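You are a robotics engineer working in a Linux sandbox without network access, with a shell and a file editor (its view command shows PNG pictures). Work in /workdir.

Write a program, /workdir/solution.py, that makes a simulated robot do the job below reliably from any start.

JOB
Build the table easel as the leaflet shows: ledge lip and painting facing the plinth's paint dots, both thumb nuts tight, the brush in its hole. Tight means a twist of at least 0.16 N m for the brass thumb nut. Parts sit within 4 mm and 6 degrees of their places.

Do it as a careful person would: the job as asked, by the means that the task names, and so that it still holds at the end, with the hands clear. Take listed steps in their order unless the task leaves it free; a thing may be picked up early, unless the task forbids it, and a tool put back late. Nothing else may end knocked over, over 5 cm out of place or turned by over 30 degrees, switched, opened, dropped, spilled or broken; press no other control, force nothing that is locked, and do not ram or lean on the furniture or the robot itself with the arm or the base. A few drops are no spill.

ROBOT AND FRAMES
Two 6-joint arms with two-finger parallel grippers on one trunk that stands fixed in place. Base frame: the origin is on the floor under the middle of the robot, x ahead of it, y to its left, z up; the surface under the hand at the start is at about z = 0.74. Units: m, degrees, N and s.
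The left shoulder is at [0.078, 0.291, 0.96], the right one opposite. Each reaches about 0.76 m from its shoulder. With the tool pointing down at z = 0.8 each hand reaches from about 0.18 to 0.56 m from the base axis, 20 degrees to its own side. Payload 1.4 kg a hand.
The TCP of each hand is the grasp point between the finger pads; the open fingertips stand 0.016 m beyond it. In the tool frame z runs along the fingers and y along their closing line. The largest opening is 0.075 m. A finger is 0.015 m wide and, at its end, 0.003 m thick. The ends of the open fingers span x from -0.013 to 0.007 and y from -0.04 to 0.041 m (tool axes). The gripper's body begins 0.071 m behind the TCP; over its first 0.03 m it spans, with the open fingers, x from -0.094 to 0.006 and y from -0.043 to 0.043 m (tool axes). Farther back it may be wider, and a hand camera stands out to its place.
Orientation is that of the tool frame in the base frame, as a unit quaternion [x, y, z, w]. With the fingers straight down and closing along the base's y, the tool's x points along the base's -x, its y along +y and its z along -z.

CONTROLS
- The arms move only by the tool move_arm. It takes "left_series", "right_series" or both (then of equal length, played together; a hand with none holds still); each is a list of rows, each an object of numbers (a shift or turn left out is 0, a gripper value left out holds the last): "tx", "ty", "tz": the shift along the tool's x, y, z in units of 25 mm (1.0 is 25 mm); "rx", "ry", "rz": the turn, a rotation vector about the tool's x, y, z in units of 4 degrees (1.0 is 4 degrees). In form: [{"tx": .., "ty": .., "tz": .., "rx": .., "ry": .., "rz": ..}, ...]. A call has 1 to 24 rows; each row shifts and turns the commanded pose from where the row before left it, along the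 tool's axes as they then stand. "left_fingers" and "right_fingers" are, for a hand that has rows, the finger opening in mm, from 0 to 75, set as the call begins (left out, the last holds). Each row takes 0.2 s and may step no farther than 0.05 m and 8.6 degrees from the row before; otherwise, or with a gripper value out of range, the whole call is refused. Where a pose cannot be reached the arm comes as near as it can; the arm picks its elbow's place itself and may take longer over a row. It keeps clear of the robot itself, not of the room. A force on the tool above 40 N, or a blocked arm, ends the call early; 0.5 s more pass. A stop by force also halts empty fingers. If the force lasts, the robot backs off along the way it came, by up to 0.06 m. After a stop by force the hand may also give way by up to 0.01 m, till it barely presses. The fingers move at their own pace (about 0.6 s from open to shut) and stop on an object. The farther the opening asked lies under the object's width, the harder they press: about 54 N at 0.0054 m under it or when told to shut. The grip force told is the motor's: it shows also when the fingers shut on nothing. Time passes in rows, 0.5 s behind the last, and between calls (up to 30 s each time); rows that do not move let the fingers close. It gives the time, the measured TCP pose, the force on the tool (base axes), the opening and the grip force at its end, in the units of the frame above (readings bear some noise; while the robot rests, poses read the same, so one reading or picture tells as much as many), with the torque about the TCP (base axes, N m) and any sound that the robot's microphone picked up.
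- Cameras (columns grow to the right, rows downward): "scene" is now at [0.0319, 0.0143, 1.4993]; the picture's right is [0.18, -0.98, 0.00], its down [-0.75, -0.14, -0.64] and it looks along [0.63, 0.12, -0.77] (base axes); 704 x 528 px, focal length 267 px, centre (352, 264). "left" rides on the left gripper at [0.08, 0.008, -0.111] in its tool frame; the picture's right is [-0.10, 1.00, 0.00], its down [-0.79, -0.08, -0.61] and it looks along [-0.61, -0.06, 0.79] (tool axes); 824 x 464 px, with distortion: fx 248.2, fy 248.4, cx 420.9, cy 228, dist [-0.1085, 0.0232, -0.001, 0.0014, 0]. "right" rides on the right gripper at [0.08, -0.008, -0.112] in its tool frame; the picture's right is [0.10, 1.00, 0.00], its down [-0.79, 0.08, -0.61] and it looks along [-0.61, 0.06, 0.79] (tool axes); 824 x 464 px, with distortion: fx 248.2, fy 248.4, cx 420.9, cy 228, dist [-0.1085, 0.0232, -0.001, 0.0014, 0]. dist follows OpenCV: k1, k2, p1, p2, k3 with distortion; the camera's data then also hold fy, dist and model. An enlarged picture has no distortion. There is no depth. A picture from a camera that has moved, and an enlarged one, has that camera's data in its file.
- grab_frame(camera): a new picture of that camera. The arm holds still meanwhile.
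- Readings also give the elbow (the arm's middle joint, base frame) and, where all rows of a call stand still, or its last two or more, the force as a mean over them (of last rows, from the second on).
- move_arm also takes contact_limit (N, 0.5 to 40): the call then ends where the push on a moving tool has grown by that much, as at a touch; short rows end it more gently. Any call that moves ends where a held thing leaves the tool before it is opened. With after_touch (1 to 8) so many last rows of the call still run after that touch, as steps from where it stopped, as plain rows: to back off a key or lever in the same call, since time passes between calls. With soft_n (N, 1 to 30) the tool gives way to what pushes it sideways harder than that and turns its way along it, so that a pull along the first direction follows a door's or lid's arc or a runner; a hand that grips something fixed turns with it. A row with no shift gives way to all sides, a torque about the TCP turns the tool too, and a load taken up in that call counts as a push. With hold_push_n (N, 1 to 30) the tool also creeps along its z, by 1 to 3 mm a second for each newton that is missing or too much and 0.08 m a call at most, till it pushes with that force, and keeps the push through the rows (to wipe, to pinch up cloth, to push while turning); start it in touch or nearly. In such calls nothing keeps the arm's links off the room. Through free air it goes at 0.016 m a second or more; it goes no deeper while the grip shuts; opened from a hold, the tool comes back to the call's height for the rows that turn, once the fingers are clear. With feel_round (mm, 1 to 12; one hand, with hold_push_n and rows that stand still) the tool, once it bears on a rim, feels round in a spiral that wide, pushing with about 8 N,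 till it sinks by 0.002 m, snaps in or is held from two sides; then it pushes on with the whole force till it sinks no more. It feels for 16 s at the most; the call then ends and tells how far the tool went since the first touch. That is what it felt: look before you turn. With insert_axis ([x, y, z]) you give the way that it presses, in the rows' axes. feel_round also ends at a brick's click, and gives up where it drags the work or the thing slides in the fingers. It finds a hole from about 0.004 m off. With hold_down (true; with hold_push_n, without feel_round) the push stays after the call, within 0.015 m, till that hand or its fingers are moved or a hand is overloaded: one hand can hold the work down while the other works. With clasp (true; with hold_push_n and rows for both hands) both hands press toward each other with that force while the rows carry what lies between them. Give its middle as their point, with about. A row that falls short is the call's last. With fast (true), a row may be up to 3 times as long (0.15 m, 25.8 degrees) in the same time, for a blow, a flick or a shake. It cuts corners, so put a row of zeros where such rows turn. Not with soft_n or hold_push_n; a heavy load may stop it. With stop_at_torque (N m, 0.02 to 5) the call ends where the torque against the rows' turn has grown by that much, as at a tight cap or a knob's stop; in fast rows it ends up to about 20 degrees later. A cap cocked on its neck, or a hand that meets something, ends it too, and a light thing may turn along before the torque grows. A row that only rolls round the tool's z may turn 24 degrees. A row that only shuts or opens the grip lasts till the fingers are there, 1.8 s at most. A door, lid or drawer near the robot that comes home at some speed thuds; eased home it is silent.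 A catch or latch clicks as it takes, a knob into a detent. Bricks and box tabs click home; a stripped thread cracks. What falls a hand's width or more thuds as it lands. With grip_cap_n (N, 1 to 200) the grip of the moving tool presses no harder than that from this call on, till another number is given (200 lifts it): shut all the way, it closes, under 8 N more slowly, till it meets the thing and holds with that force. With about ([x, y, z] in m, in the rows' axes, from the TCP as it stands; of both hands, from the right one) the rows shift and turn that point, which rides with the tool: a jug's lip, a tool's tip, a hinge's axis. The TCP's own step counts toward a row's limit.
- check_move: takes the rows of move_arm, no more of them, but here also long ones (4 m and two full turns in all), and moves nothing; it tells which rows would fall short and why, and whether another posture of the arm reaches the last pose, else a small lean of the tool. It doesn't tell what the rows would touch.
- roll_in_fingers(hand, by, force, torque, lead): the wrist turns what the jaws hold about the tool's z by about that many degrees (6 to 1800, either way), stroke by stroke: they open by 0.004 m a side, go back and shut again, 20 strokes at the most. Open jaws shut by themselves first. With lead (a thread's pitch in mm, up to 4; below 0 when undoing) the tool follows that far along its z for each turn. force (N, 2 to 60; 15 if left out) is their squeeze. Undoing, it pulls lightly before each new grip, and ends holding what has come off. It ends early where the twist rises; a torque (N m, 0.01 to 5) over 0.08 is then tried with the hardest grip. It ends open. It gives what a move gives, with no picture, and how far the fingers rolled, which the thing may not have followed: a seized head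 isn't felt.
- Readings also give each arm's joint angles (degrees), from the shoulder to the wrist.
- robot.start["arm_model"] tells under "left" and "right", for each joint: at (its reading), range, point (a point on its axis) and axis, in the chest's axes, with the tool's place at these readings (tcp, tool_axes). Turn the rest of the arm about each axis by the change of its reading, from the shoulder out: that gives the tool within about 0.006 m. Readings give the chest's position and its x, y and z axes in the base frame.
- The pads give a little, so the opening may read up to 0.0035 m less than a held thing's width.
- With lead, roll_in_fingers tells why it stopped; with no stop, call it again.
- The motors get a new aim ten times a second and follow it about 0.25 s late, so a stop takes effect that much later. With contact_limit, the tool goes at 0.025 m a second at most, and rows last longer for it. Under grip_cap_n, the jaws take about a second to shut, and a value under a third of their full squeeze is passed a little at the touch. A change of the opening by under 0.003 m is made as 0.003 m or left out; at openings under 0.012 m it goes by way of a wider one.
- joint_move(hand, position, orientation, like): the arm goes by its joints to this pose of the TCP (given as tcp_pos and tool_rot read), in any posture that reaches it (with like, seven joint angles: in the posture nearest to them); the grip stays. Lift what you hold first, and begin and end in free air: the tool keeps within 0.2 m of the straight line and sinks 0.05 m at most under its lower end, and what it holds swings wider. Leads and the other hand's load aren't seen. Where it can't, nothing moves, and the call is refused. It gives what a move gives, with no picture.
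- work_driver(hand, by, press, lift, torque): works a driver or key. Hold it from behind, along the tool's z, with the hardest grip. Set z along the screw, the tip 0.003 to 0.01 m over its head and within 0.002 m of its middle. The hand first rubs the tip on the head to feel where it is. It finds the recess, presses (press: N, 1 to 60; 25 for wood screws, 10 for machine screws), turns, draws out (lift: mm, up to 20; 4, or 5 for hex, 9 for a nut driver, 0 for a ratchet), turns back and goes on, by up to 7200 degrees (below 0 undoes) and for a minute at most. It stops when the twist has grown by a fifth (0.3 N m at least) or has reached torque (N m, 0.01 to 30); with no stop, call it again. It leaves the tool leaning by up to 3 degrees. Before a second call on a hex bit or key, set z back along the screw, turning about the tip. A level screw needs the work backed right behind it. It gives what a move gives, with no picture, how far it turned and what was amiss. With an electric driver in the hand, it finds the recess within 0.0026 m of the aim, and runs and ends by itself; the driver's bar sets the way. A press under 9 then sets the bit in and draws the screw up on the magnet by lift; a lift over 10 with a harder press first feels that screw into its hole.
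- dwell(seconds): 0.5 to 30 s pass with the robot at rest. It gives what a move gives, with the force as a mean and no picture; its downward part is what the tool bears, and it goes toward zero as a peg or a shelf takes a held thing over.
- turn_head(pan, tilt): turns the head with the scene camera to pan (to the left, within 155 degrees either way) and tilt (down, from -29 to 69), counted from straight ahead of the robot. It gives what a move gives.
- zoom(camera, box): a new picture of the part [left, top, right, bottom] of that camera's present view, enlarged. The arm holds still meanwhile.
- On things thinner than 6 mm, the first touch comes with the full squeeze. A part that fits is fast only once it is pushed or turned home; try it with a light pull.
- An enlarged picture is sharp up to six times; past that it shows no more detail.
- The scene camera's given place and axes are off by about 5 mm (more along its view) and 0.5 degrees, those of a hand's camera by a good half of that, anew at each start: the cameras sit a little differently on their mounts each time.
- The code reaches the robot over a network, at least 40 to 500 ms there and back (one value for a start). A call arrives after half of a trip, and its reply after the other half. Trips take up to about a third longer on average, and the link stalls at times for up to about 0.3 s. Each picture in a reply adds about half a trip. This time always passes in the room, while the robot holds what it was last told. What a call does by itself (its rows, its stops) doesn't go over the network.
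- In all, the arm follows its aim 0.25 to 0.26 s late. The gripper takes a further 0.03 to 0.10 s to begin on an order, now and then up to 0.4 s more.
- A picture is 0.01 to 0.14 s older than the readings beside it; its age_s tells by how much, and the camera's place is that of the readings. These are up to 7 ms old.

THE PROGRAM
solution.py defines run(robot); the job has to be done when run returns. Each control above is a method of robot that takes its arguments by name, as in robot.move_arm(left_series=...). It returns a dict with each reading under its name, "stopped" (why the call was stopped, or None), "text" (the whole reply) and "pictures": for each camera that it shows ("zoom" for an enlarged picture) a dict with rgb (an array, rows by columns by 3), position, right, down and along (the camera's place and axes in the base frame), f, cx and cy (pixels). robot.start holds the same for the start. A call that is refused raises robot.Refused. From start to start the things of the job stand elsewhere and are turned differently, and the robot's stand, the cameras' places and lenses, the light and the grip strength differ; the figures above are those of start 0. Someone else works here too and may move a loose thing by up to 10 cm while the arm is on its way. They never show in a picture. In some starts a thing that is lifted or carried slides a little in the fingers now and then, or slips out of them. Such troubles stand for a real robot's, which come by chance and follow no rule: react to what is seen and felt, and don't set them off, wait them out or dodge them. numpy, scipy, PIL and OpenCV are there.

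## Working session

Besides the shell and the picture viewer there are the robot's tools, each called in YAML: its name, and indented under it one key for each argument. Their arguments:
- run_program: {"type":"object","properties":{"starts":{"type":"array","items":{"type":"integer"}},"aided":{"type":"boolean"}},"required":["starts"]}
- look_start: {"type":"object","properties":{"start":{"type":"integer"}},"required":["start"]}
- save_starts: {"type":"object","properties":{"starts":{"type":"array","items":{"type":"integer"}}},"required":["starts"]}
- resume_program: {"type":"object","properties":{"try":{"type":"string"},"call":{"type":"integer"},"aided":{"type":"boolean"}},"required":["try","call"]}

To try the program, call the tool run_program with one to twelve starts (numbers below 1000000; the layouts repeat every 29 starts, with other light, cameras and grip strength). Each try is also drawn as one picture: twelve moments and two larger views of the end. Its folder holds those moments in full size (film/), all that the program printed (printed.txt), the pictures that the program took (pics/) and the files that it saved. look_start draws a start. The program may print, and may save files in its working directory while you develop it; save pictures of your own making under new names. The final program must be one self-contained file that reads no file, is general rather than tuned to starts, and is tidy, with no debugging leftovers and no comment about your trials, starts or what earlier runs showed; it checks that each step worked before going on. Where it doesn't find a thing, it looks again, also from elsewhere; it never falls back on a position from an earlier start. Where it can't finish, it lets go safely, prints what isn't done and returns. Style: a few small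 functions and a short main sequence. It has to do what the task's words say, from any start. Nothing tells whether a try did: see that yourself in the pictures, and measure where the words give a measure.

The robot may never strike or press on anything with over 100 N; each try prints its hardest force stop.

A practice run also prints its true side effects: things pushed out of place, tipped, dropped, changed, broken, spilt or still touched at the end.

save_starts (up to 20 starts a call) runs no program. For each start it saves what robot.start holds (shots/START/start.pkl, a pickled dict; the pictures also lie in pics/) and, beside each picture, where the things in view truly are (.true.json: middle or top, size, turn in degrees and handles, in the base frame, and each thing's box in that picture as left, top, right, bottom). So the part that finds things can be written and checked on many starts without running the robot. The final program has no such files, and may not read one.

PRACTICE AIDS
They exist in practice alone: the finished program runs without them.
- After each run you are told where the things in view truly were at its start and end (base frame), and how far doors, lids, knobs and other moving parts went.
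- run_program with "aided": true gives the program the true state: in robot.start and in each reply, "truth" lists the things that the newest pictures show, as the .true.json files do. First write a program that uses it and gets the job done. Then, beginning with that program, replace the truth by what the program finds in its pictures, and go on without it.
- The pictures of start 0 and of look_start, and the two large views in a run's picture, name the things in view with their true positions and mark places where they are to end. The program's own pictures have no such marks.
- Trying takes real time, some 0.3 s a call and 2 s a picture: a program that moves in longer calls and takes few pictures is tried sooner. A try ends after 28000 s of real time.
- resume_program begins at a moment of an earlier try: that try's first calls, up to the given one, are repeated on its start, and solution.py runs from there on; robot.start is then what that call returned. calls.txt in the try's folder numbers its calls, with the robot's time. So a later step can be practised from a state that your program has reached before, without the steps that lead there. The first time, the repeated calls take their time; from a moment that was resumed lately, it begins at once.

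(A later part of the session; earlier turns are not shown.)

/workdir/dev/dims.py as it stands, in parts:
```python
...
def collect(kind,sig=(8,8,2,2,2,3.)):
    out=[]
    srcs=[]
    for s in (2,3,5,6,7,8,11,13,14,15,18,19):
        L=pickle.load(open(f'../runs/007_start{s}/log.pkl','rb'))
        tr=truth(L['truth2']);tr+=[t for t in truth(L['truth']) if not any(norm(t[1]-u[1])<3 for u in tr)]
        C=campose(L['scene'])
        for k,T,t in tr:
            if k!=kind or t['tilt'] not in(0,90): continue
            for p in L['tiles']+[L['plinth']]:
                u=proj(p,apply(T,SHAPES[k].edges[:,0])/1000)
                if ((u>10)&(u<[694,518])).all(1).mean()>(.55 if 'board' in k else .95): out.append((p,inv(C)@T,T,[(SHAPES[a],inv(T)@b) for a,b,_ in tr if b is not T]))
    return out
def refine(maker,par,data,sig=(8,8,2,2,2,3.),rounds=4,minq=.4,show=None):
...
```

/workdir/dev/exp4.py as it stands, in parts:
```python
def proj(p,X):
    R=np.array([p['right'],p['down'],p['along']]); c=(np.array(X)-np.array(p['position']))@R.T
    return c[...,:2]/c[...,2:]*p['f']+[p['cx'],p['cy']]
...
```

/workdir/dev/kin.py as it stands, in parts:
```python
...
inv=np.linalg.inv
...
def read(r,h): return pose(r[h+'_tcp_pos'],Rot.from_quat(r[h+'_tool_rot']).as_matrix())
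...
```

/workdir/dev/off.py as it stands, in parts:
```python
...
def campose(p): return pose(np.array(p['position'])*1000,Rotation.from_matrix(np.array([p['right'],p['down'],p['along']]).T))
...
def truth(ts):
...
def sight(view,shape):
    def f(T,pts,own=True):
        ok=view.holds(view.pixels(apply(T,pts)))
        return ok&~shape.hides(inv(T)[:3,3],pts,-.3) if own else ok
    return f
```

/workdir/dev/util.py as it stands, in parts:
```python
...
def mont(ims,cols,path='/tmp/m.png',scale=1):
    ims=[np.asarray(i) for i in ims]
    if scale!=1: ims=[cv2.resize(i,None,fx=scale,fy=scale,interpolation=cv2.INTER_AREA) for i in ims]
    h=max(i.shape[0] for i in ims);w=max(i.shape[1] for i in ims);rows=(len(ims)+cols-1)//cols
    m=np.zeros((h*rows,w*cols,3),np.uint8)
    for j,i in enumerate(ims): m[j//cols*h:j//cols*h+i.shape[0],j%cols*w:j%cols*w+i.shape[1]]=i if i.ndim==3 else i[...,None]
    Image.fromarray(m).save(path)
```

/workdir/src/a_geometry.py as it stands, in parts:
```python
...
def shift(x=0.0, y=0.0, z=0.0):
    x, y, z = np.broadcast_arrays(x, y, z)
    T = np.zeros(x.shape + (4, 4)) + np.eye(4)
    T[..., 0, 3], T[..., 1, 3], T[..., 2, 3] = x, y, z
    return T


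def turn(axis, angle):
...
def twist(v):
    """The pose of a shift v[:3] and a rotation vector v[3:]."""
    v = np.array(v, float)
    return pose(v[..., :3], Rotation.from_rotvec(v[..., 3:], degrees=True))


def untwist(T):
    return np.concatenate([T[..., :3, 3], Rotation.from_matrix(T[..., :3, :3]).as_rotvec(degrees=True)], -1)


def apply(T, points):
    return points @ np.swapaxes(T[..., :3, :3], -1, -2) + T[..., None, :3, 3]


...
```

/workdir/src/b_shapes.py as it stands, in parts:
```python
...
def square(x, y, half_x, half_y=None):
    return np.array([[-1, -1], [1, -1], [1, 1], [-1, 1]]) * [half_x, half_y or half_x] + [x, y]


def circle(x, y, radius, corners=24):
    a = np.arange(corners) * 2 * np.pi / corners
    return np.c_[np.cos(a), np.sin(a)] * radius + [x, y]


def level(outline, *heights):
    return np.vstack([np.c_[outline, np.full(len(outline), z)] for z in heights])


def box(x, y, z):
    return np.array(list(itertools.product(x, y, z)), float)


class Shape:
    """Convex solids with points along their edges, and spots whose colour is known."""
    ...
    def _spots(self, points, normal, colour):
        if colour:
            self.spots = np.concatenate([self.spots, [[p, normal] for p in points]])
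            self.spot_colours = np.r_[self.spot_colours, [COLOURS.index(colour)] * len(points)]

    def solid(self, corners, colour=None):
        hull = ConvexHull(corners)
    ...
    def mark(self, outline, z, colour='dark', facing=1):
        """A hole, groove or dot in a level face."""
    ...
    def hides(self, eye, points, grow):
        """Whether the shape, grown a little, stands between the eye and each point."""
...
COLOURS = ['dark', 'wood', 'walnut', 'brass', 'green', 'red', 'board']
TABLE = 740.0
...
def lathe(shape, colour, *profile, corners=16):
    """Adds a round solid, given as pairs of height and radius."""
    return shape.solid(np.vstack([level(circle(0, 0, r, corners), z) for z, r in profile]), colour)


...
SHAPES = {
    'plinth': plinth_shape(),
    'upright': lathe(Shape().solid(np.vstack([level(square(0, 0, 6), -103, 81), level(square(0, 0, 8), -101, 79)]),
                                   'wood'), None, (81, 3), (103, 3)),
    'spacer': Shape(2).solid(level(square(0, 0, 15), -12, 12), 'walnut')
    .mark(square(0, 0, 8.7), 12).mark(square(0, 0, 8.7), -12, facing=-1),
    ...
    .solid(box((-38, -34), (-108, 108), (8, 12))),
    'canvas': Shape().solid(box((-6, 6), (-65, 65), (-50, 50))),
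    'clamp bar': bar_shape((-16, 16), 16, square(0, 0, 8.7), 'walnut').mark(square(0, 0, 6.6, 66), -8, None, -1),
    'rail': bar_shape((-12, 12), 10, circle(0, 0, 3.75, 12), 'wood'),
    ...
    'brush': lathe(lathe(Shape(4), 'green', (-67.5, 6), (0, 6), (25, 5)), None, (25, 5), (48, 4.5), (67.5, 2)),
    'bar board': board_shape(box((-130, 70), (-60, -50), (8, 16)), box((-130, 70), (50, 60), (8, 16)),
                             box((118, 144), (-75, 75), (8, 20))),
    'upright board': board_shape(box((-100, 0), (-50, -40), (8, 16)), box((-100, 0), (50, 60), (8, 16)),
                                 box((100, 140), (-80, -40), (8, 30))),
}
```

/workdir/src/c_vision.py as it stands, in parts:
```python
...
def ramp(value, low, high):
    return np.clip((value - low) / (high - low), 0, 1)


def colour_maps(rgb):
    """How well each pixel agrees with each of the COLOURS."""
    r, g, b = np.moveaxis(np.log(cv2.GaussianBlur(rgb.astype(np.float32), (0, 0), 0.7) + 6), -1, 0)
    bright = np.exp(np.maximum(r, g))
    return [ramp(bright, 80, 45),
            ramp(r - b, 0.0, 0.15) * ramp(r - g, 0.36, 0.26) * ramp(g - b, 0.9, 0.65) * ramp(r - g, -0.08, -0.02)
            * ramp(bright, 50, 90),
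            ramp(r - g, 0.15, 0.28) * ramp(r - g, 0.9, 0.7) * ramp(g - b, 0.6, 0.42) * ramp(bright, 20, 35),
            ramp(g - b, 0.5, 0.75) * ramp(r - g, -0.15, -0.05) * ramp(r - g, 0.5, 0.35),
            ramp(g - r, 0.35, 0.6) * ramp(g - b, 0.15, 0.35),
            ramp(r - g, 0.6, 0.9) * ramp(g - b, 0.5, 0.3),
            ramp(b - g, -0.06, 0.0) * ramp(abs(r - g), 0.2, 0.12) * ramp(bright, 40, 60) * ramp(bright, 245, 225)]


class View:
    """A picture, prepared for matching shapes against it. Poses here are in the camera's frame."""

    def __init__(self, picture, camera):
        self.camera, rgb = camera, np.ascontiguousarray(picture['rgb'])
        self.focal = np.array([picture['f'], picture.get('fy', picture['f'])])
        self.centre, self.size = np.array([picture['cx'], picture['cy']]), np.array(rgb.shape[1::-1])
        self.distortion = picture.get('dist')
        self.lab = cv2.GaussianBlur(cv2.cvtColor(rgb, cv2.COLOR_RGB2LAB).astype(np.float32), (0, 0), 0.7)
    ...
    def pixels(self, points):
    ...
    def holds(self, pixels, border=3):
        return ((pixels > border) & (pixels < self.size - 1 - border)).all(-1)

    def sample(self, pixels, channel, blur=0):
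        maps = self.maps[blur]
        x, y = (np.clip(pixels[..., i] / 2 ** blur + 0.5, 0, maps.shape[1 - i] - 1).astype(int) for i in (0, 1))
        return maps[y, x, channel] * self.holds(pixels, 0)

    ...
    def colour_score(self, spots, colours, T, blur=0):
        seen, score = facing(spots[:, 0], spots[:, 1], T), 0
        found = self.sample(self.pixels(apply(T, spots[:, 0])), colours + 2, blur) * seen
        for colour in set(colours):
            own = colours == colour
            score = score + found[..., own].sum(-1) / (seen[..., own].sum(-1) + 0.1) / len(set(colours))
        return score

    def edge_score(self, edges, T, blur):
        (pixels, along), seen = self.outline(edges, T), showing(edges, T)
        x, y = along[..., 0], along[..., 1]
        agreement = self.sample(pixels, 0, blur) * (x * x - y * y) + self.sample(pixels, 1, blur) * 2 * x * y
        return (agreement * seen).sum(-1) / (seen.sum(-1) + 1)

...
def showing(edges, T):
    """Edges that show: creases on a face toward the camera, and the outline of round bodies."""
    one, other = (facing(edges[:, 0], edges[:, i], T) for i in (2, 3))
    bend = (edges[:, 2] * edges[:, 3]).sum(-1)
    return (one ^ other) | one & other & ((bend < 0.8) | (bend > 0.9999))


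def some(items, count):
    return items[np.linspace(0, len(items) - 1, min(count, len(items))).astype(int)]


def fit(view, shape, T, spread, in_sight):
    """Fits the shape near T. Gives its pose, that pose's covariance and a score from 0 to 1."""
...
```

View /tmp/m.png

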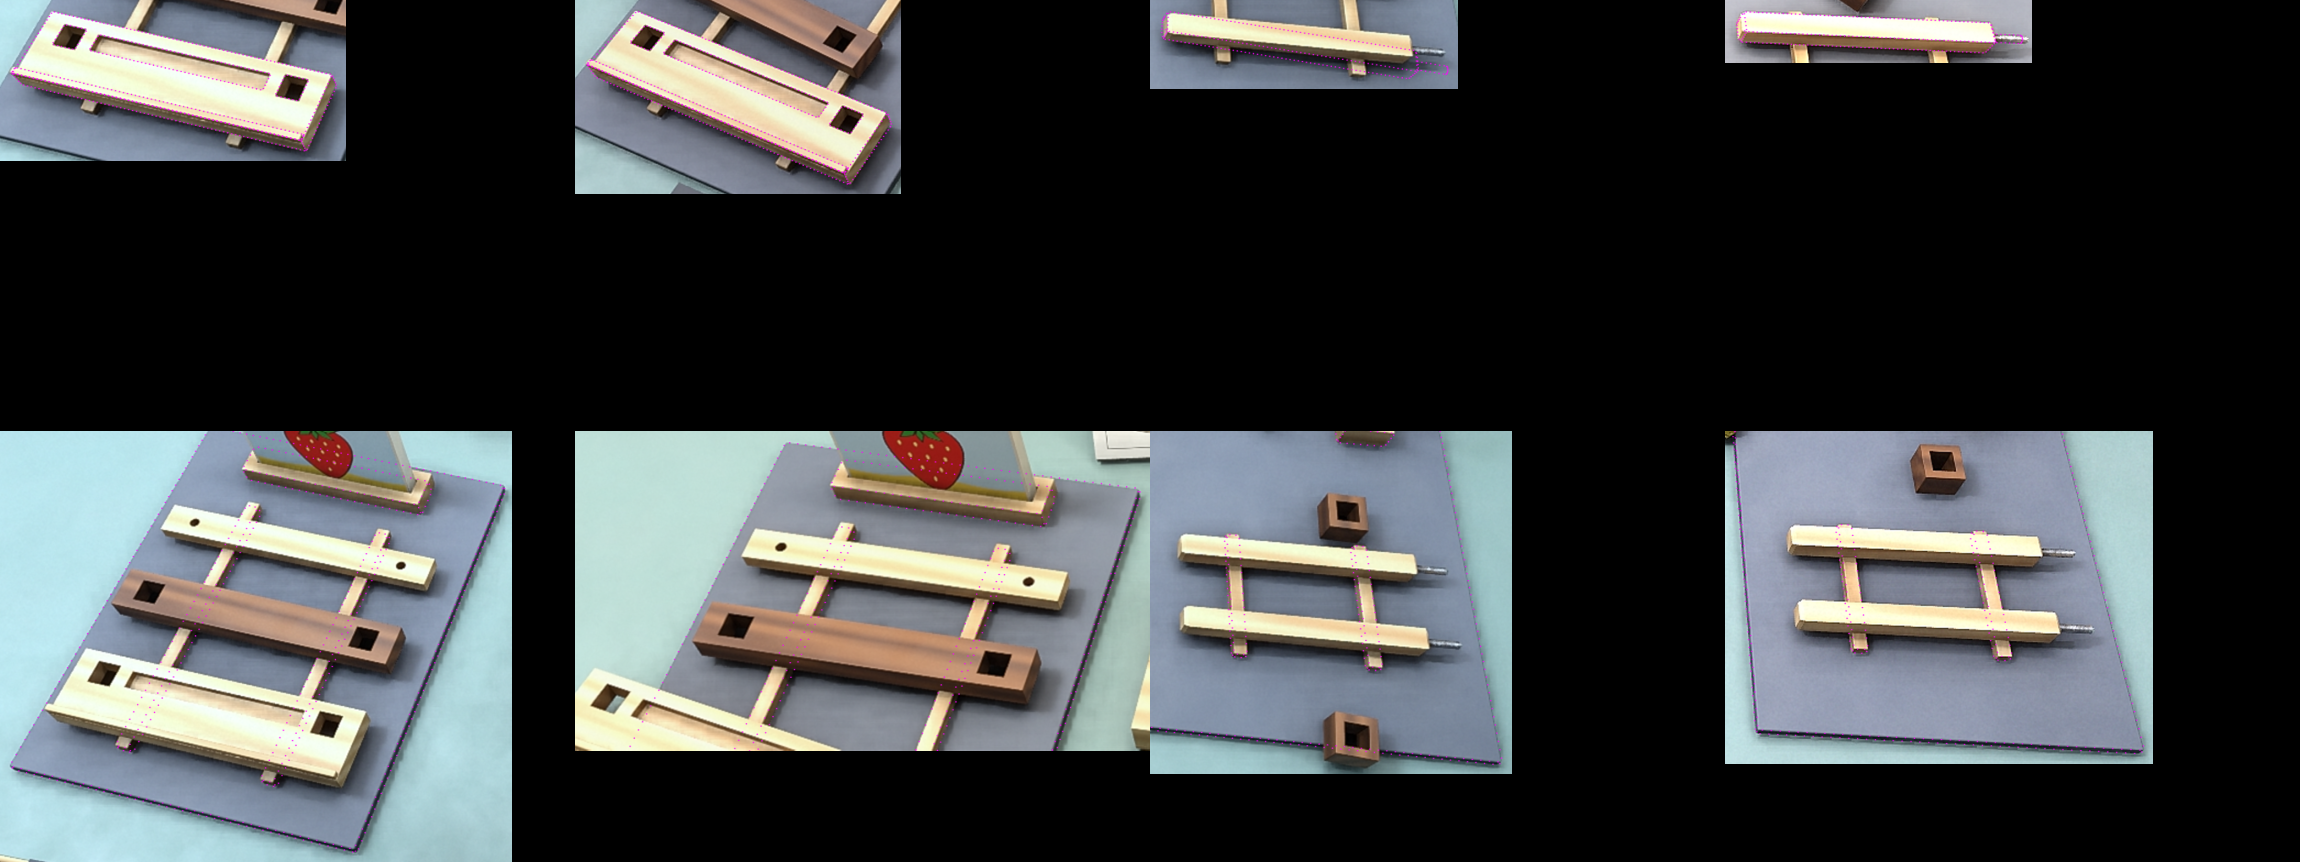

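```bash
cd /workdir/src; python3 - <<'E'
s=open('b_shapes.py').read()
s=s.replace("""box((-130, 70), (-60, -50), (8, 16)), box((-130, 70), (50, 60), (8, 16)),
                             box((118, 144), (-75, 75), (8, 20))""","""box((-130, 87), (-60, -50), (8, 16)), box((-130, 87), (50, 60), (8, 16)),
                             box((116, 145), (-75, 75), (8, 22))""")
s=s.replace("""box((100, 140), (-80, -40), (8, 30))),
""","""box((100, 140), (-80, -40), (8, 30)), *(level(circle(120, y, 2.5, 6), 8, 18)
                                                                         for y in (20, 90))),
    'leaflet': Shape(10).solid(np.vstack([box((-96, 96), (-210, 210), [2]), box([0], (-210, 210), [265])])),
""")
s=s.replace("'canvas': Shape().solid(box((-6, 6), (-65, 65), (-50, 50))),","'canvas': Shape().solid(box((-6, 6), (-65, 65), (-50, 50)))\n    .paint(box([-6], (-18, 0, 18), (-8, 4)), [-1, 0, 0], 'red'),")
s=s.replace("_spots(","paint(").replace("""[COLOURS.index(colour)] * len(points)]
""","""[COLOURS.index(colour)] * len(points)]
        return self
""")
open('b_shapes.py','w').write(s)
s=open('c_vision.py').read()
i=s.index("    return [ramp(bright, 80");j=s.index("class View")
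s=s[:i]+'''    warm, yellow = r - g, g - b
    return [ramp(bright, 105, 55),
            ramp(r - b, 0.02, 0.12) * ramp(warm, -0.08, -0.02) * ramp(warm, 0.4, 0.3) * ramp(yellow, 0.8, 0.55)
            * ramp(bright, 55, 85),
            ramp(warm, 0.14, 0.22) * ramp(warm, 0.8, 0.6) * ramp(yellow - warm, 0.15, 0.02) * ramp(bright, 20, 35),
            ramp(yellow, 0.4, 0.7) * ramp(warm, -0.15, -0.05) * ramp(warm, 0.5, 0.38) * ramp(bright, 45, 70),
            ramp(warm, -0.3, -0.5) * ramp(yellow, 0.2, 0.4),
            ramp(warm, 0.5, 0.8) * ramp(yellow, 0.5, 0.3) * ramp(bright, 45, 70),
            ramp(yellow, 0.05, -0.02) * ramp(abs(warm), 0.18, 0.1) * ramp(bright, 45, 70) * ramp(bright, 250, 230)]


'''+s[j:]
open('c_vision.py','w').write(s)
E
cat > d_world.py <<'E'
# ---------------------------------------------------------------- what is where

class Belief:
    """The small errors of every pose and calibration, estimated together as in a Kalman filter."""

    def __init__(self):
        self.x, self.P = np.zeros(0), np.zeros((0, 0))

    def claim(self, count):
        self.x, self.P = np.pad(self.x, (0, count)), np.pad(self.P, (0, count))
        return np.arange(len(self.x) - count, len(self.x))

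    def fade(self, slots, keep, covariance):
        self.x[slots] *= keep
        self.P[slots] *= keep
        self.P[:, slots] *= keep
        self.P[np.ix_(slots, slots)] += covariance

    def predict(self, camera, thing):
        """The thing's pose in the camera, and how it depends on the errors."""
        states = self.x + np.eye(len(self.x) + 1, len(self.x), -1) * 1e-3
        poses = inv(camera.pose(states)) @ thing.pose(states)
        return poses[0], untwist(inv(poses[0]) @ poses[1:]).T / 1e-3

    def update(self, camera, thing, seen, noise, fixed):
        """Takes in a sighting, unless it is too unlikely. The fixed errors stay as they are."""
        start = self.x.copy()
        for _ in range(3):
            expected, H = self.predict(camera, thing)
            surprise = untwist(inv(expected) @ seen) + H @ (self.x - start)
            weight = inv(H @ self.P @ H.T + noise)
            gain = self.P @ H.T @ weight
            gain[fixed] = 0
            self.x = start + gain @ surprise
        if surprise @ weight @ surprise > 45:
            self.x = start
            return False
        rest = np.eye(len(start)) - gain @ H
        self.P = rest @ self.P @ rest.T + gain @ noise @ gain.T
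        return True


belief = Belief()


def spread(sigma, axes=np.eye(4)):
    """The covariance of a twist in the given axes, from its deviations along their parent's axes."""
    back = np.kron(np.eye(2), axes[:3, :3].T)
    return back * np.square(sigma) @ back.T


class Thing:
    """A part or a camera. It stands on the table or rides on a parent: an arm or the plinth."""

    def __init__(self, kind):
        self.kind, self.shape, self.slots = kind, SHAPES.get(kind), belief.claim(6)
        self.base = self.parent = None

    def pose(self, state=None):
        own = self.base @ twist((belief.x if state is None else state)[..., self.slots])
        return self.parent.pose(state) @ own if self.parent else own

    def put(self, T, sigma, parent=None):
        self.parent, self.base = parent, inv(parent.pose()) @ T if parent else T
        belief.fade(self.slots, 0, spread(sigma, self.base))
        return self

    def loosen(self, sigma):
        belief.fade(self.slots, 1, spread(sigma, self.base))


def sight_test(view, shape, bodies):
    """A test of whether points of the shape are in the picture and clear of the bodies (shapes with poses)."""
    camera = view.camera.pose()

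    def in_sight(T, points, own=True):
        clear = view.holds(view.pixels(apply(T, points))) & (apply(T, points)[:, 2] > 10)
        for other, place, grow in [(shape, camera @ T, -0.3)] * own + bodies:
            there = inv(place) @ camera
            clear[clear] = ~other.hides(there[:3, 3], apply(there @ T, points[clear]), grow)
        return clear
    return in_sight


def guesses(view, shape, rest, centre, reach, bodies):
    """Likely poses of a shape that rests in the given way within reach of centre, best first, with scores."""
    to_camera, scale = inv(view.camera.pose()), norm(shape.high - shape.low) / 2
    height = TABLE + 8 - apply(rest, shape.edges[:, 0])[:, 2].min()
    spots = apply(rest, shape.spots[:, 0])
    upward = np.flatnonzero(shape.spots[:, 1] @ rest[2, :3] > -0.5)
    key = min(shape.spot_colours[upward], key=lambda c: (COLOURS[c] in ('wood', 'red', 'green'), c))
    keys = upward[shape.spot_colours[upward] == key]
    keys = keys[np.argsort(-spots[keys, 2].round())[:max(6, (spots[keys, 2] > spots[keys, 2].max() - 1).sum())]]
    grid = np.stack(np.meshgrid(*[np.arange(-reach, reach, 2.0) + c for c in centre[:2]],
                                height + spots[keys, 2].mean()), -1).reshape(-1, 3)
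    weight = view.sample(view.pixels(apply(to_camera, grid)), key + 2) * (apply(to_camera, grid)[:, 2] > 30)
    grid, weight = grid[weight > 0.3], weight[weight > 0.3]
    if len(grid) > 4000:
        grid = grid[rng.choice(len(grid), 4000, False, weight / weight.sum())]
    grid = grid[sight_test(view, shape, bodies)(to_camera, grid, False)]
    if not len(grid):
        return []
    count = min(len(grid) * 12, 8000)
    poses = (shift(*rng.permutation(np.resize(grid, (count, 3))).T) @ turn('z', rng.uniform(0, 360, count))
             @ shift(*-spots[rng.choice(keys, count)].T * [[1], [1], [0]]) @ rest)
    poses[:, 2, 3] = height
    edges = shape.edges[(shape.edges[:, 2:] @ rest[2, :3]).max(1) > -0.5]
    edges = some(edges[showing(edges, to_camera @ some(poses, 6)).any(0)], 48)
    chosen = np.concatenate([some(upward[shape.spot_colours[upward] == c], 14) for c in set(shape.spot_colours)])
    coarse = np.log2(view.focal[0] / np.median(apply(to_camera, grid)[:, 2]) * min(scale / 6, 6))
    for stage, step in enumerate((6, 3, 1.5, 0)):
        blur, seen = int(np.clip(coarse - 0.6 * stage + 0.5, 0, 5)), to_camera @ poses
        scores = view.colour_score(shape.spots[chosen], shape.spot_colours[chosen], seen, max(blur - 2, 0))
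        poses, seen, scores = (a[np.argsort(-scores)[:2500]] for a in (poses, seen, scores))
        scores = 0.5 * scores + view.edge_score(edges, seen, blur)
        order = np.argsort(-scores)
        cells = np.c_[poses[order, :2, 3] / max(8, scale / 4), poses[order, :2, :2].reshape(-1, 4) * 2].round()
        best = order[np.sort(np.unique(cells, axis=0, return_index=True)[1])[:24 - 5 * stage]]
        if not step:
            return list(zip(scores[best], poses[best]))
        poses = np.repeat(poses[best], 60, 0)
        jitter = rng.normal(0, step, (len(poses), 4)) * [1, 1, 0.5, min(60 / scale, 2)] * rng.random((len(poses), 1))
        poses[:, :3, :3] = (turn('z', 1.5 * jitter[:, 3]) @ poses)[:, :3, :3]
        poses[:, :3, 3] += 1.5 * jitter[:, :3]


def search(thing, views, centre, reach, bodies, tries=5):
    """The best match for the thing in the views, as (score, pose in the room)."""
    rests, shape, matches = RESTS.get(thing.kind, [np.eye(4)]), thing.shape, [(0, None)]
    found = [(*guess, view) for view in views for rest in rests
             for guess in guesses(view, shape, rest, centre, reach, bodies)]
    for _, T, view in sorted(found, key=lambda guess: -guess[0])[:tries]:
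        camera, in_sight = view.camera.pose(), sight_test(view, shape, bodies)
        tip = 2 if thing.kind not in MOVABLE else min(4 + 150 / norm(shape.high), 12)
        seen, _, score = fit(view, shape, inv(camera) @ T, spread([4, 4, 4, tip, tip, 3], T), in_sight)
        shown = in_sight(seen, shape.spots[:, 0])
        colour = view.colour_score(shape.spots[shown], shape.spot_colours[shown], seen)
        matches.append((0.7 * score + 0.3 * colour, camera @ seen))
    return max(matches, key=lambda match: match[0])


MOVABLE = ['ledge', 'clamp bar', 'rail', 'canvas', 'brush', 'upright', 'upright', 'spacer', 'spacer', 'nut', 'nut']
RESTS = {'upright': [turn('x', 90)]}


E
cd ../dev; cat > v5.py <<'E'
from off import *
starts=[int(a) for a in sys.argv[1:]] or (2,3,5,6,7,8,11,13,14,15,18,19)
for s in starts:
    belief.__init__()
    L=pickle.load(open(f'../runs/007_start{s}/log.pkl','rb'));line=''
    tr=truth(L['truth2']);tr+=[t for t in truth(L['truth']) if not any(norm(t[1]-u[1])<3 for u in tr)]
    t0=time.time()
    cam=Thing('camera').put(campose(L['scene']),[5,5,8,.5,.5,.5])
    V=[View(p,cam) for p in L['tiles']];full=View(L['scene'],cam);bodies=[];T0=None
    for k in ['plinth','bar board','upright board']+MOVABLE:
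        th=Thing(k);t1=time.time();sc,T=search(th,[full] if 'board' in k else V,(480,50),600,bodies)
        if T is None: line+=' %s NONE'%k;continue
        if k=='plinth':
            th.put(shift(T[0,3],T[1,3],766)@turn('z',yaw(T)),[20,20,.01,.01,.01,3]);v=View(L['plinth'],cam)
            Z,H=belief.predict(cam,th);Zf,N,q=fit(v,th.shape,Z,H@belief.P@H.T,sight_test(v,th.shape,[]));ok=belief.update(cam,th,Zf,N+spread([.1,.1,.5,.1,.1,.05]),[]);T=th.pose()
            if not ok: line+=' REJ'
            off=T[:3,3]-np.r_[np.array(L['pl'][:2])*1000,766]
        bodies.append((th.shape,T,1))
        c=[(norm(T[:3,3]-off-u[1][:3,3]),T[:3,3]-off-u[1][:3,3],u) for u in tr if u[0]==k]
        if not c: line+=' %s ? %.2f'%(k[:5],sc);continue
        d,e,u=min(c,key=lambda c:c[0]);dy=(yaw(T)-yaw(u[1])+180)%360-180
        if k=='spacer': dy=(dy+45)%90-45
        if k in('rail','clamp bar'): dy=(dy+90)%180-90
        if k in('nut','brush','upright'): dy=0
        line+=' %s%s %.2f/%.0f'%('!!' if d>8 or abs(dy)>6 else '',k[:5],sc,d)+(' y%.0f'%dy if abs(dy)>6 else '')
    print(s,'%.1fs'%(time.time()-t0),line)
E
export OMP_NUM_THREADS=1 OPENBLAS_NUM_THREADS=1; python3 v5.py 2 3 5 6 7 8 & python3 v5.py 11 13 14 15 18 19; wait
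```

```text
11 11.1s  plint 0.92/0 !!bar b 0.55/29 y178 !!uprig 0.54/597 ledge 0.73/6 clamp 0.98/6 rail 0.98/7 canva 0.87/1 brush 0.87/5 uprig 0.81/7 !!uprig 0.80/8 space 0.97/5 spacer NONE !!nut 0.74/15 !!nut 0.81/13
13 10.1s  plint 0.88/0 !!bar b 0.36/70 y-96 !!uprig 0.46/599 ledge 0.71/4 clamp 1.00/7 !!rail 0.98/12 canva 0.86/2 !!brush 0.73/14 !!uprig 0.89/24 uprig 0.89/6 !!space 0.95/9 space 0.94/7 nut 0.78/2 nut 0.76/2
14 10.1s  plint 0.80/0 !!bar b 0.34/67 y-92 !!uprig 0.44/17 ledge 0.81/4 !!clamp 1.00/14 !!rail 0.98/8 canva 0.88/1 brush 0.85/6 !!uprig 0.88/24 !!uprig 0.86/25 space 0.99/2 spacer NONE nut 0.79/2 nut 0.77/8
15 9.8s  plint 0.76/0 !!bar b 0.52/33 y179 uprig 0.79/5 ledge 0.49/7 clamp 0.93/2 !!rail 0.53/580 canva 0.58/4 brush 0.84/7 !!uprig 0.72/13 uprig 0.73/8 !!space 0.97/10 space 1.00/4 !!nut 0.76/14 nut 0.68/7
18 10.0s  plint 0.86/0 !!bar b 0.58/34 y-179 !!uprig 0.38/606 y-175 ledge 0.83/4 clamp 1.00/8 !!rail 0.18/167 y10 canva 0.82/5 !!brush 0.85/13 !!uprig 0.95/25 !!uprig 0.84/23 space 1.00/6 spacer NONE !!nut 0.78/9 !!nut 0.42/143
19 10.3s  plint 0.84/0 !!bar b 0.58/31 y180 uprig 0.82/5 !!ledge 0.63/15 clamp 1.00/8 !!rail 0.95/11 canva 0.84/8 !!brush 0.87/11 uprig 0.82/6 !!uprig 0.82/8 space 0.99/3 space 0.98/2 !!nut 0.79/14 !!nut 0.39/144
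2 10.7s  plint ? 0.83 !!bar b 0.59/35 y179 !!uprig 0.59/644 y172 !!ledge 0.61/15 clamp 0.96/7 rail 0.96/7 canva 0.85/5 brush 0.80/6 uprig 0.85/4 uprig 0.83/5 space 0.97/7 spacer NONE nut 0.78/7 !!nut 0.76/12
3 10.4s  plint 0.93/0 !!bar b 0.66/11 !!uprig 0.42/64 y180 !!ledge 0.66/14 clamp 1.00/7 rail 0.90/6 canva 0.89/2 !!brush 0.77/10 uprig 0.85/4 uprig 0.81/3 !!space 1.00/9 space 0.93/7 !!nut 0.79/13 !!nut 0.81/13
5 10.1s  plint 0.91/0 !!bar b 0.53/50 y180 !!uprig 0.50/628 y179 !!ledge 0.74/12 !!clamp 1.00/9 !!rail 0.47/623 y9 canva 0.87/3 !!brush 0.75/12 uprig 0.87/7 uprig 0.85/2 !!space 0.95/8 !!space 0.95/11 nut 0.74/8 !!nut 0.73/9
6 10.3s  plint 0.85/0 bar b 0.66/5 !!uprig 0.54/581 y177 ledge 0.73/7 !!clamp 1.00/15 !!rail 0.96/9 canva 0.87/4 !!brush 0.72/8 !!uprig 0.52/598 !!uprig 0.68/17 !!space 0.94/9 space 0.91/4 nut 0.74/7 !!nut 0.75/10
7 10.3s  plint 0.90/0 bar b 0.61/7 !!uprig 0.43/583 y180 ledge 0.61/4 clamp 1.00/3 !!rail 0.98/10 canva 0.90/3 !!brush 0.80/12 !!uprig 0.89/24 !!uprig 0.83/8 !!space 0.97/11 spacer NONE !!nut 0.73/9 !!nut 0.70/24
8 10.3s  plint 0.84/0 !!bar b 0.40/21 y-91 !!uprig 0.51/597 y-12 !!ledge 0.72/14 !!clamp 0.99/15 rail 0.99/3 !!canva 0.85/14 !!brush 0.76/9 uprig 0.89/5 uprig 0.91/4 space 1.00/7 space 0.99/2 !!nut 0.82/10 nut 0.83/4
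```

```bash
cd /workdir/dev; cat > v6.py <<'E'
from off import *
for s in (2,3,5,6,7,8,11,13,14,15,18,19):
    L=pickle.load(open(f'../runs/007_start{s}/log.pkl','rb'));line=''
    tr=truth(L['truth2']);tr+=[t for t in truth(L['truth']) if not any(norm(t[1]-u[1])<3 for u in tr)]
    C=campose(L['scene']);V=[View(p,None) for p in L['tiles']+[L['plinth']]]
    # best camera from all well-fitted parts at their true places
    H=np.diag(1/np.array([5,5,8,.5,.5,.5])**2);g=np.zeros(6);fits=[]
    for k,T,t in tr:
        if k not in('plinth','clamp bar','rail','spacer','canvas','nut') or t['tilt']>0: continue
        Z=inv(C)@T;sh=SHAPES[k];i=np.argmax([v.holds(v.pixels(apply(Z,sh.edges[:,0])),20).mean()+v.focal[0]*1e-6 for v in V])
        Zf,N,q=fit(V[i],sh,Z,spread([8,8,8,2,2,3],T),sight(V[i],sh))
        if q>.65: fits.append((k,T,Zf,N))
    from scipy.optimize import least_squares
    def f(x):
        Cc=C@twist(x);return np.r_[np.ravel([(lambda a,b:(a[:2]/a[2]-b[:2]/b[2])*900/.5)((inv(Cc)@T)[:3,3],Z[:3,3]) for k,T,Z,N in fits]),x/[5,5,8,.5,.5,.5]]
    x=least_squares(f,np.zeros(6)).x;Cc=C@twist(x)
    print(s,x,'rms %.2f'%(f(x)[:-6].std()*.5),' '.join('%s %.1f'%(k[:3],norm(Z[:3,3])-norm((inv(Cc)@T)[:3,3])) for k,T,Z,N in fits))
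    for k,T,Z,N in fits:
        if k=='plinth': print('     plinth err',untwist(inv(T)@Cc@Z),np.sqrt(np.diag(N)))
E
python3 v6.py
```

```text
2 [-0.36  3.49  4.04 -0.11 -0.    0.05] rms 0.32 spa 11.1 spa 10.5 can -1.9 cla 8.2 rai 7.6 nut -2.2 nut 0.3
3 [-0.3   0.28  2.68  0.03 -0.23 -0.12] rms 0.38 spa 5.4 spa 11.9 can 3.0 cla 11.8 rai 10.1 nut -5.0 nut -4.7 pli 1.0
     plinth err [ 0.19 -0.18 -1.   -0.05  0.06 -0.06] [0.34 0.08 0.55 0.19 0.13 0.1 ]
5 [ 4.79 -1.68  1.61 -0.48 -0.25 -0.07] rms 0.48 spa 16.7 spa 12.8 can 0.7 cla 11.8 rai 6.6 nut -2.6 nut -3.7 pli 2.0
     plinth err [ 0.71 -0.22 -1.96  0.03 -0.11  0.01] [0.32 0.08 0.54 0.19 0.13 0.1 ]
6 [-1.57  4.44 -2.59 -0.37  0.1  -0.05] rms 0.36 spa 12.9 spa 13.1 can -5.0 cla 4.5 rai 2.8 nut -11.7 pli -0.1
     plinth err [-0.32 -0.45 -0.08  0.19 -0.09  0.09] [0.33 0.1  0.62 0.21 0.14 0.1 ]
7 [ 1.31 -1.72 -4.55  0.2  -0.13  0.42] rms 0.19 spa 6.9 spa 12.5 can 2.5 cla 6.5 rai 4.4 pli 0.1
     plinth err [-0.15  0.   -0.24  0.03  0.07  0.05] [0.43 0.1  0.63 0.18 0.12 0.11]
8 [ 3.61 -4.63 -0.84  0.05  0.21  0.1 ] rms 0.26 spa 11.8 spa 9.0 can -4.9 cla 4.3 rai 8.4 nut -8.8 pli 1.0
     plinth err [ 0.27 -0.2  -0.98  0.16 -0.03  0.06] [0.32 0.08 0.53 0.19 0.13 0.1 ]
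11 [ 1.06 -4.94 -1.7  -0.1   0.04  0.01] rms 0.34 spa 6.2 spa 6.4 can -4.3 cla 4.0 rai 6.3 nut -5.8 nut -8.6 pli 1.1
     plinth err [ 0.31 -0.11 -1.16  0.22  0.1   0.04] [0.32 0.13 0.66 0.19 0.18 0.09]
13 [-3.29 -1.59  3.42 -0.43 -0.08 -0.38] rms 0.23 spa 10.0 can -1.4 cla 4.1 rai 6.2 nut -4.8 nut -4.9 pli -0.3
     plinth err [-0.49 -0.43 -0.03  0.34  0.21  0.2 ] [0.37 0.08 0.56 0.18 0.12 0.1 ]
14 [ 4.7  -6.3   3.56  0.23  0.09 -0.2 ] rms 0.27 spa 5.5 spa 9.5 can -0.4 cla 7.3 rai 6.7 nut -4.0 pli 0.8
     plinth err [ 0.22  0.02 -0.78  0.08  0.06  0.01] [0.3  0.09 0.56 0.21 0.14 0.1 ]
15 [ 2.54 -4.17 -1.55 -0.1   0.1   0.16] rms 0.16 spa 5.9 spa 10.0 cla 3.9 rai 2.7 nut -5.4 pli -0.6
     plinth err [-0.52 -0.1   0.35 -0.04  0.09 -0.05] [0.36 0.09 0.59 0.22 0.16 0.11]
18 [ 6.93  2.36 -1.44  0.27  0.48  0.45] rms 0.37 spa 9.9 can -2.6 cla 6.6 rai 6.2 nut -9.8 pli 0.9
     plinth err [ 0.29 -0.09 -0.91  0.17  0.14  0.07] [0.3  0.1  0.62 0.23 0.16 0.1 ]
19 [ 3.06  0.18 -4.93  0.53 -0.38 -0.18] rms 0.46 spa 8.4 can -5.1 cla 5.9 rai 5.4 nut -10.9 pli 0.9
     plinth err [ 0.38 -0.16 -0.87  0.09  0.3   0.05] [0.27 0.09 0.56 0.23 0.16 0.1 ]
```

```bash
cd /workdir/dev; cat > v7.py <<'E'
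from dims import *
from scipy.optimize import least_squares
CC={}
def collect2(kind):
    out=[]
    for s in (2,3,5,6,7,8,11,13,14,15,18,19):
        L=pickle.load(open(f'../runs/007_start{s}/log.pkl','rb'))
        tr=truth(L['truth2']);tr+=[t for t in truth(L['truth']) if not any(norm(t[1]-u[1])<3 for u in tr)]
        C=campose(L['scene'])
        if s not in CC:
            V=[View(p,None) for p in L['tiles']+[L['plinth']]];fits=[]
            for k,T,t in tr:
                if k not in('plinth','clamp bar','rail','spacer','canvas','nut') or t['tilt']>0: continue
                Z=inv(C)@T;sh=SHAPES[k];i=np.argmax([v.holds(v.pixels(apply(Z,sh.edges[:,0])),20).mean()+v.focal[0]*1e-6 for v in V])
                Zf,N,q=fit(V[i],sh,Z,spread([8,8,8,2,2,3],T),sight(V[i],sh))
                if q>.65: fits.append((k,T,Zf,N))
            def f(x):
                Cc=C@twist(x);return np.r_[np.ravel([(lambda a,b:(a[:2]/a[2]-b[:2]/b[2])*900/.5)((inv(Cc)@T)[:3,3],Z[:3,3]) for k,T,Z,N in fits]),x/[5,5,8,.5,.5,.5]]
            CC[s]=C@twist(least_squares(f,np.zeros(6)).x)
        C=CC[s]
        for k,T,t in tr:
            if k!=kind or t['tilt'] not in(0,90): continue
            if k=='upright': T=shift(*T[:3,3])@turn('z',yaw([b for a,b,_ in tr if a=='upright board'][0]) if any(a=='upright board' for a,b,_ in tr) else 0)@turn('x',90)
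            for p in L['tiles']+[L['plinth']]:
                u=proj(p,apply(T,SHAPES[k].edges[:,0])/1000)
                if ((u>10)&(u<[694,518])).all(1).mean()>.95: out.append((p,inv(C)@T,T,[(SHAPES[a],inv(T)@b) for a,b,_ in tr if b is not T]))
    return out
sg=(1,1,.2,.1,.1,1)
def bar(x,l,h0,h1,y,hole,col):
    sh=Shape().solid(box(x,(-l,l),(h0,h1)),col)
    return sh.mark(hole+[0,y],h1).mark(hole-[0,y],h1)
refine(lambda w,l,h0,y,hx: bar((-w,w),l,h0,8,y,square(0,0,hx),'walnut'),dict(w=16.1,l=108,h0=-8,y=85,hx=8.7),collect2('clamp bar'),sg)
refine(lambda w,l,h0,y,hx: bar((-w,w),l,h0,5,y,circle(0,0,hx,12),'wood'),dict(w=12.1,l=108,h0=-5,y=85,hx=3.7),collect2('rail'),sg)
refine(lambda x0,x1,l,h0,y,hx,gx,gy,gc,lw: bar((x0,x1),l,h0,8,y,square(0,0,hx),'wood').mark(square(gc,0,gx,gy),8,None).solid(box((x0,x0+lw),(-l,l),(8,12))),dict(x0=-38,x1=16,l=108,h0=-8,y=85,hx=8.7,gx=6.6,gy=66,gc=0,lw=4),collect2('ledge'),sg)
refine(lambda w,hx,h: Shape(2).solid(level(square(0,0,w),-h,12),'walnut').mark(square(0,0,hx),12),dict(w=15.1,hx=8.7,h=12),collect2('spacer'),sg)
refine(lambda a,b,c,d,e,f: lathe(Shape(2),'brass',(a,b),(c,b),(7.5,d),corners=24).mark(circle(0,0,f,12),7.5),dict(a=-2.5,b=13.7,c=6.3,d=12.7,e=0,f=3.1),collect2('nut'),sg)
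refine(lambda w,l: Shape().solid(box((-w,w),(-l,l),(-50,50))),dict(w=6,l=65),collect2('canvas'),sg)
refine(lambda w,c,c2,top,bot,r,tip: lathe(Shape().solid(np.vstack([level(square(0,0,w-c),bot,top),level(square(0,0,w),bot+c2,top-c2)]),'wood'),None,(top,r),(tip,r)),dict(w=8,c=2,c2=2,top=81,bot=-103,r=3,tip=103),collect2('upright'),sg)
def pl(a,b,h,px,py,hx,bx,by,br,dx,dy,dd,dr,dz):
    sh=Shape(5).solid(box((-a,a),(-b,b),(-h,0))).mark(circle(bx,by,br,16),0)
    for y in (-py,py): sh.mark(square(px,y,hx),0)
    for i in range(6): sh.mark(circle(dx-dz*(i%2),dy-dd*i,dr,12),0,None)
    return sh
refine(pl,dict(a=70,b=110,h=26,px=25,py=85,hx=8.3,bx=-45,by=-85,br=6.6,dx=-43.7,dy=76.5,dd=21.75,dr=7.6,dz=2),collect2('plinth'),sg)
I=refine(lambda a,b,c,d,e,f,g: lathe(lathe(Shape(4),'green',(-67.5,a),(0,b),(c,d)),None,(c,d),(e,f),(g,2)),dict(a=6,b=5.9,c=25,d=5,e=48,f=4.5,g=67.5),collect2('brush'),sg,show=[0,1,2])
mont(I,3,scale=2)
E
python3 v7.py
```

```text
q [0.92 0.95 0.98] 9 {'w': 15.91, 'l': 108.0, 'h0': -7.59, 'y': 85.17, 'hx': 8.68}
q [0.97 0.98 0.99] 12 {'w': 12.01, 'l': 108.13, 'h0': -4.55, 'y': 85.13, 'hx': 3.63}
q [0.67 0.73 0.82] 9 {'x0': -37.15, 'x1': 16.02, 'l': 107.78, 'h0': -7.36, 'y': 84.95, 'hx': 8.59, 'gx': 6.65, 'gy': 66.03, 'gc': -0.01, 'lw': 3.84}
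q [0.95 0.98 0.99] 29 {'w': 14.84, 'hx': 8.57, 'h': 11.39}
q [0.69 0.72 0.78] 23 {'a': -2.5, 'b': 13.7, 'c': 6.3, 'd': 12.7, 'e': 0.0, 'f': 3.05}
q [0.94 0.96 0.97] 12 {'w': 6.12, 'l': 64.95}
q [0.78 0.83 0.87] 21 {'w': 8.08, 'c': 1.9, 'c2': 2.56, 'top': 81.0, 'bot': -102.51, 'r': 2.98, 'tip': 102.4}
q [0.88 0.92 0.94] 18 {'a': 69.91, 'b': 109.93, 'h': 25.51, 'px': 25.03, 'py': 85.01, 'hx': 8.26, 'bx': -44.95, 'by': -84.98, 'br': 6.67, 'dx': -43.52, 'dy': 76.74, 'dd': 21.71, 'dr': 7.9, 'dz': 2.33}
q [0.79 0.81 0.84] 12 {'a': 5.95, 'b': 5.75, 'c': 25.79, 'd': 5.03, 'e': 48.71, 'f': 4.72, 'g': 66.57}
```

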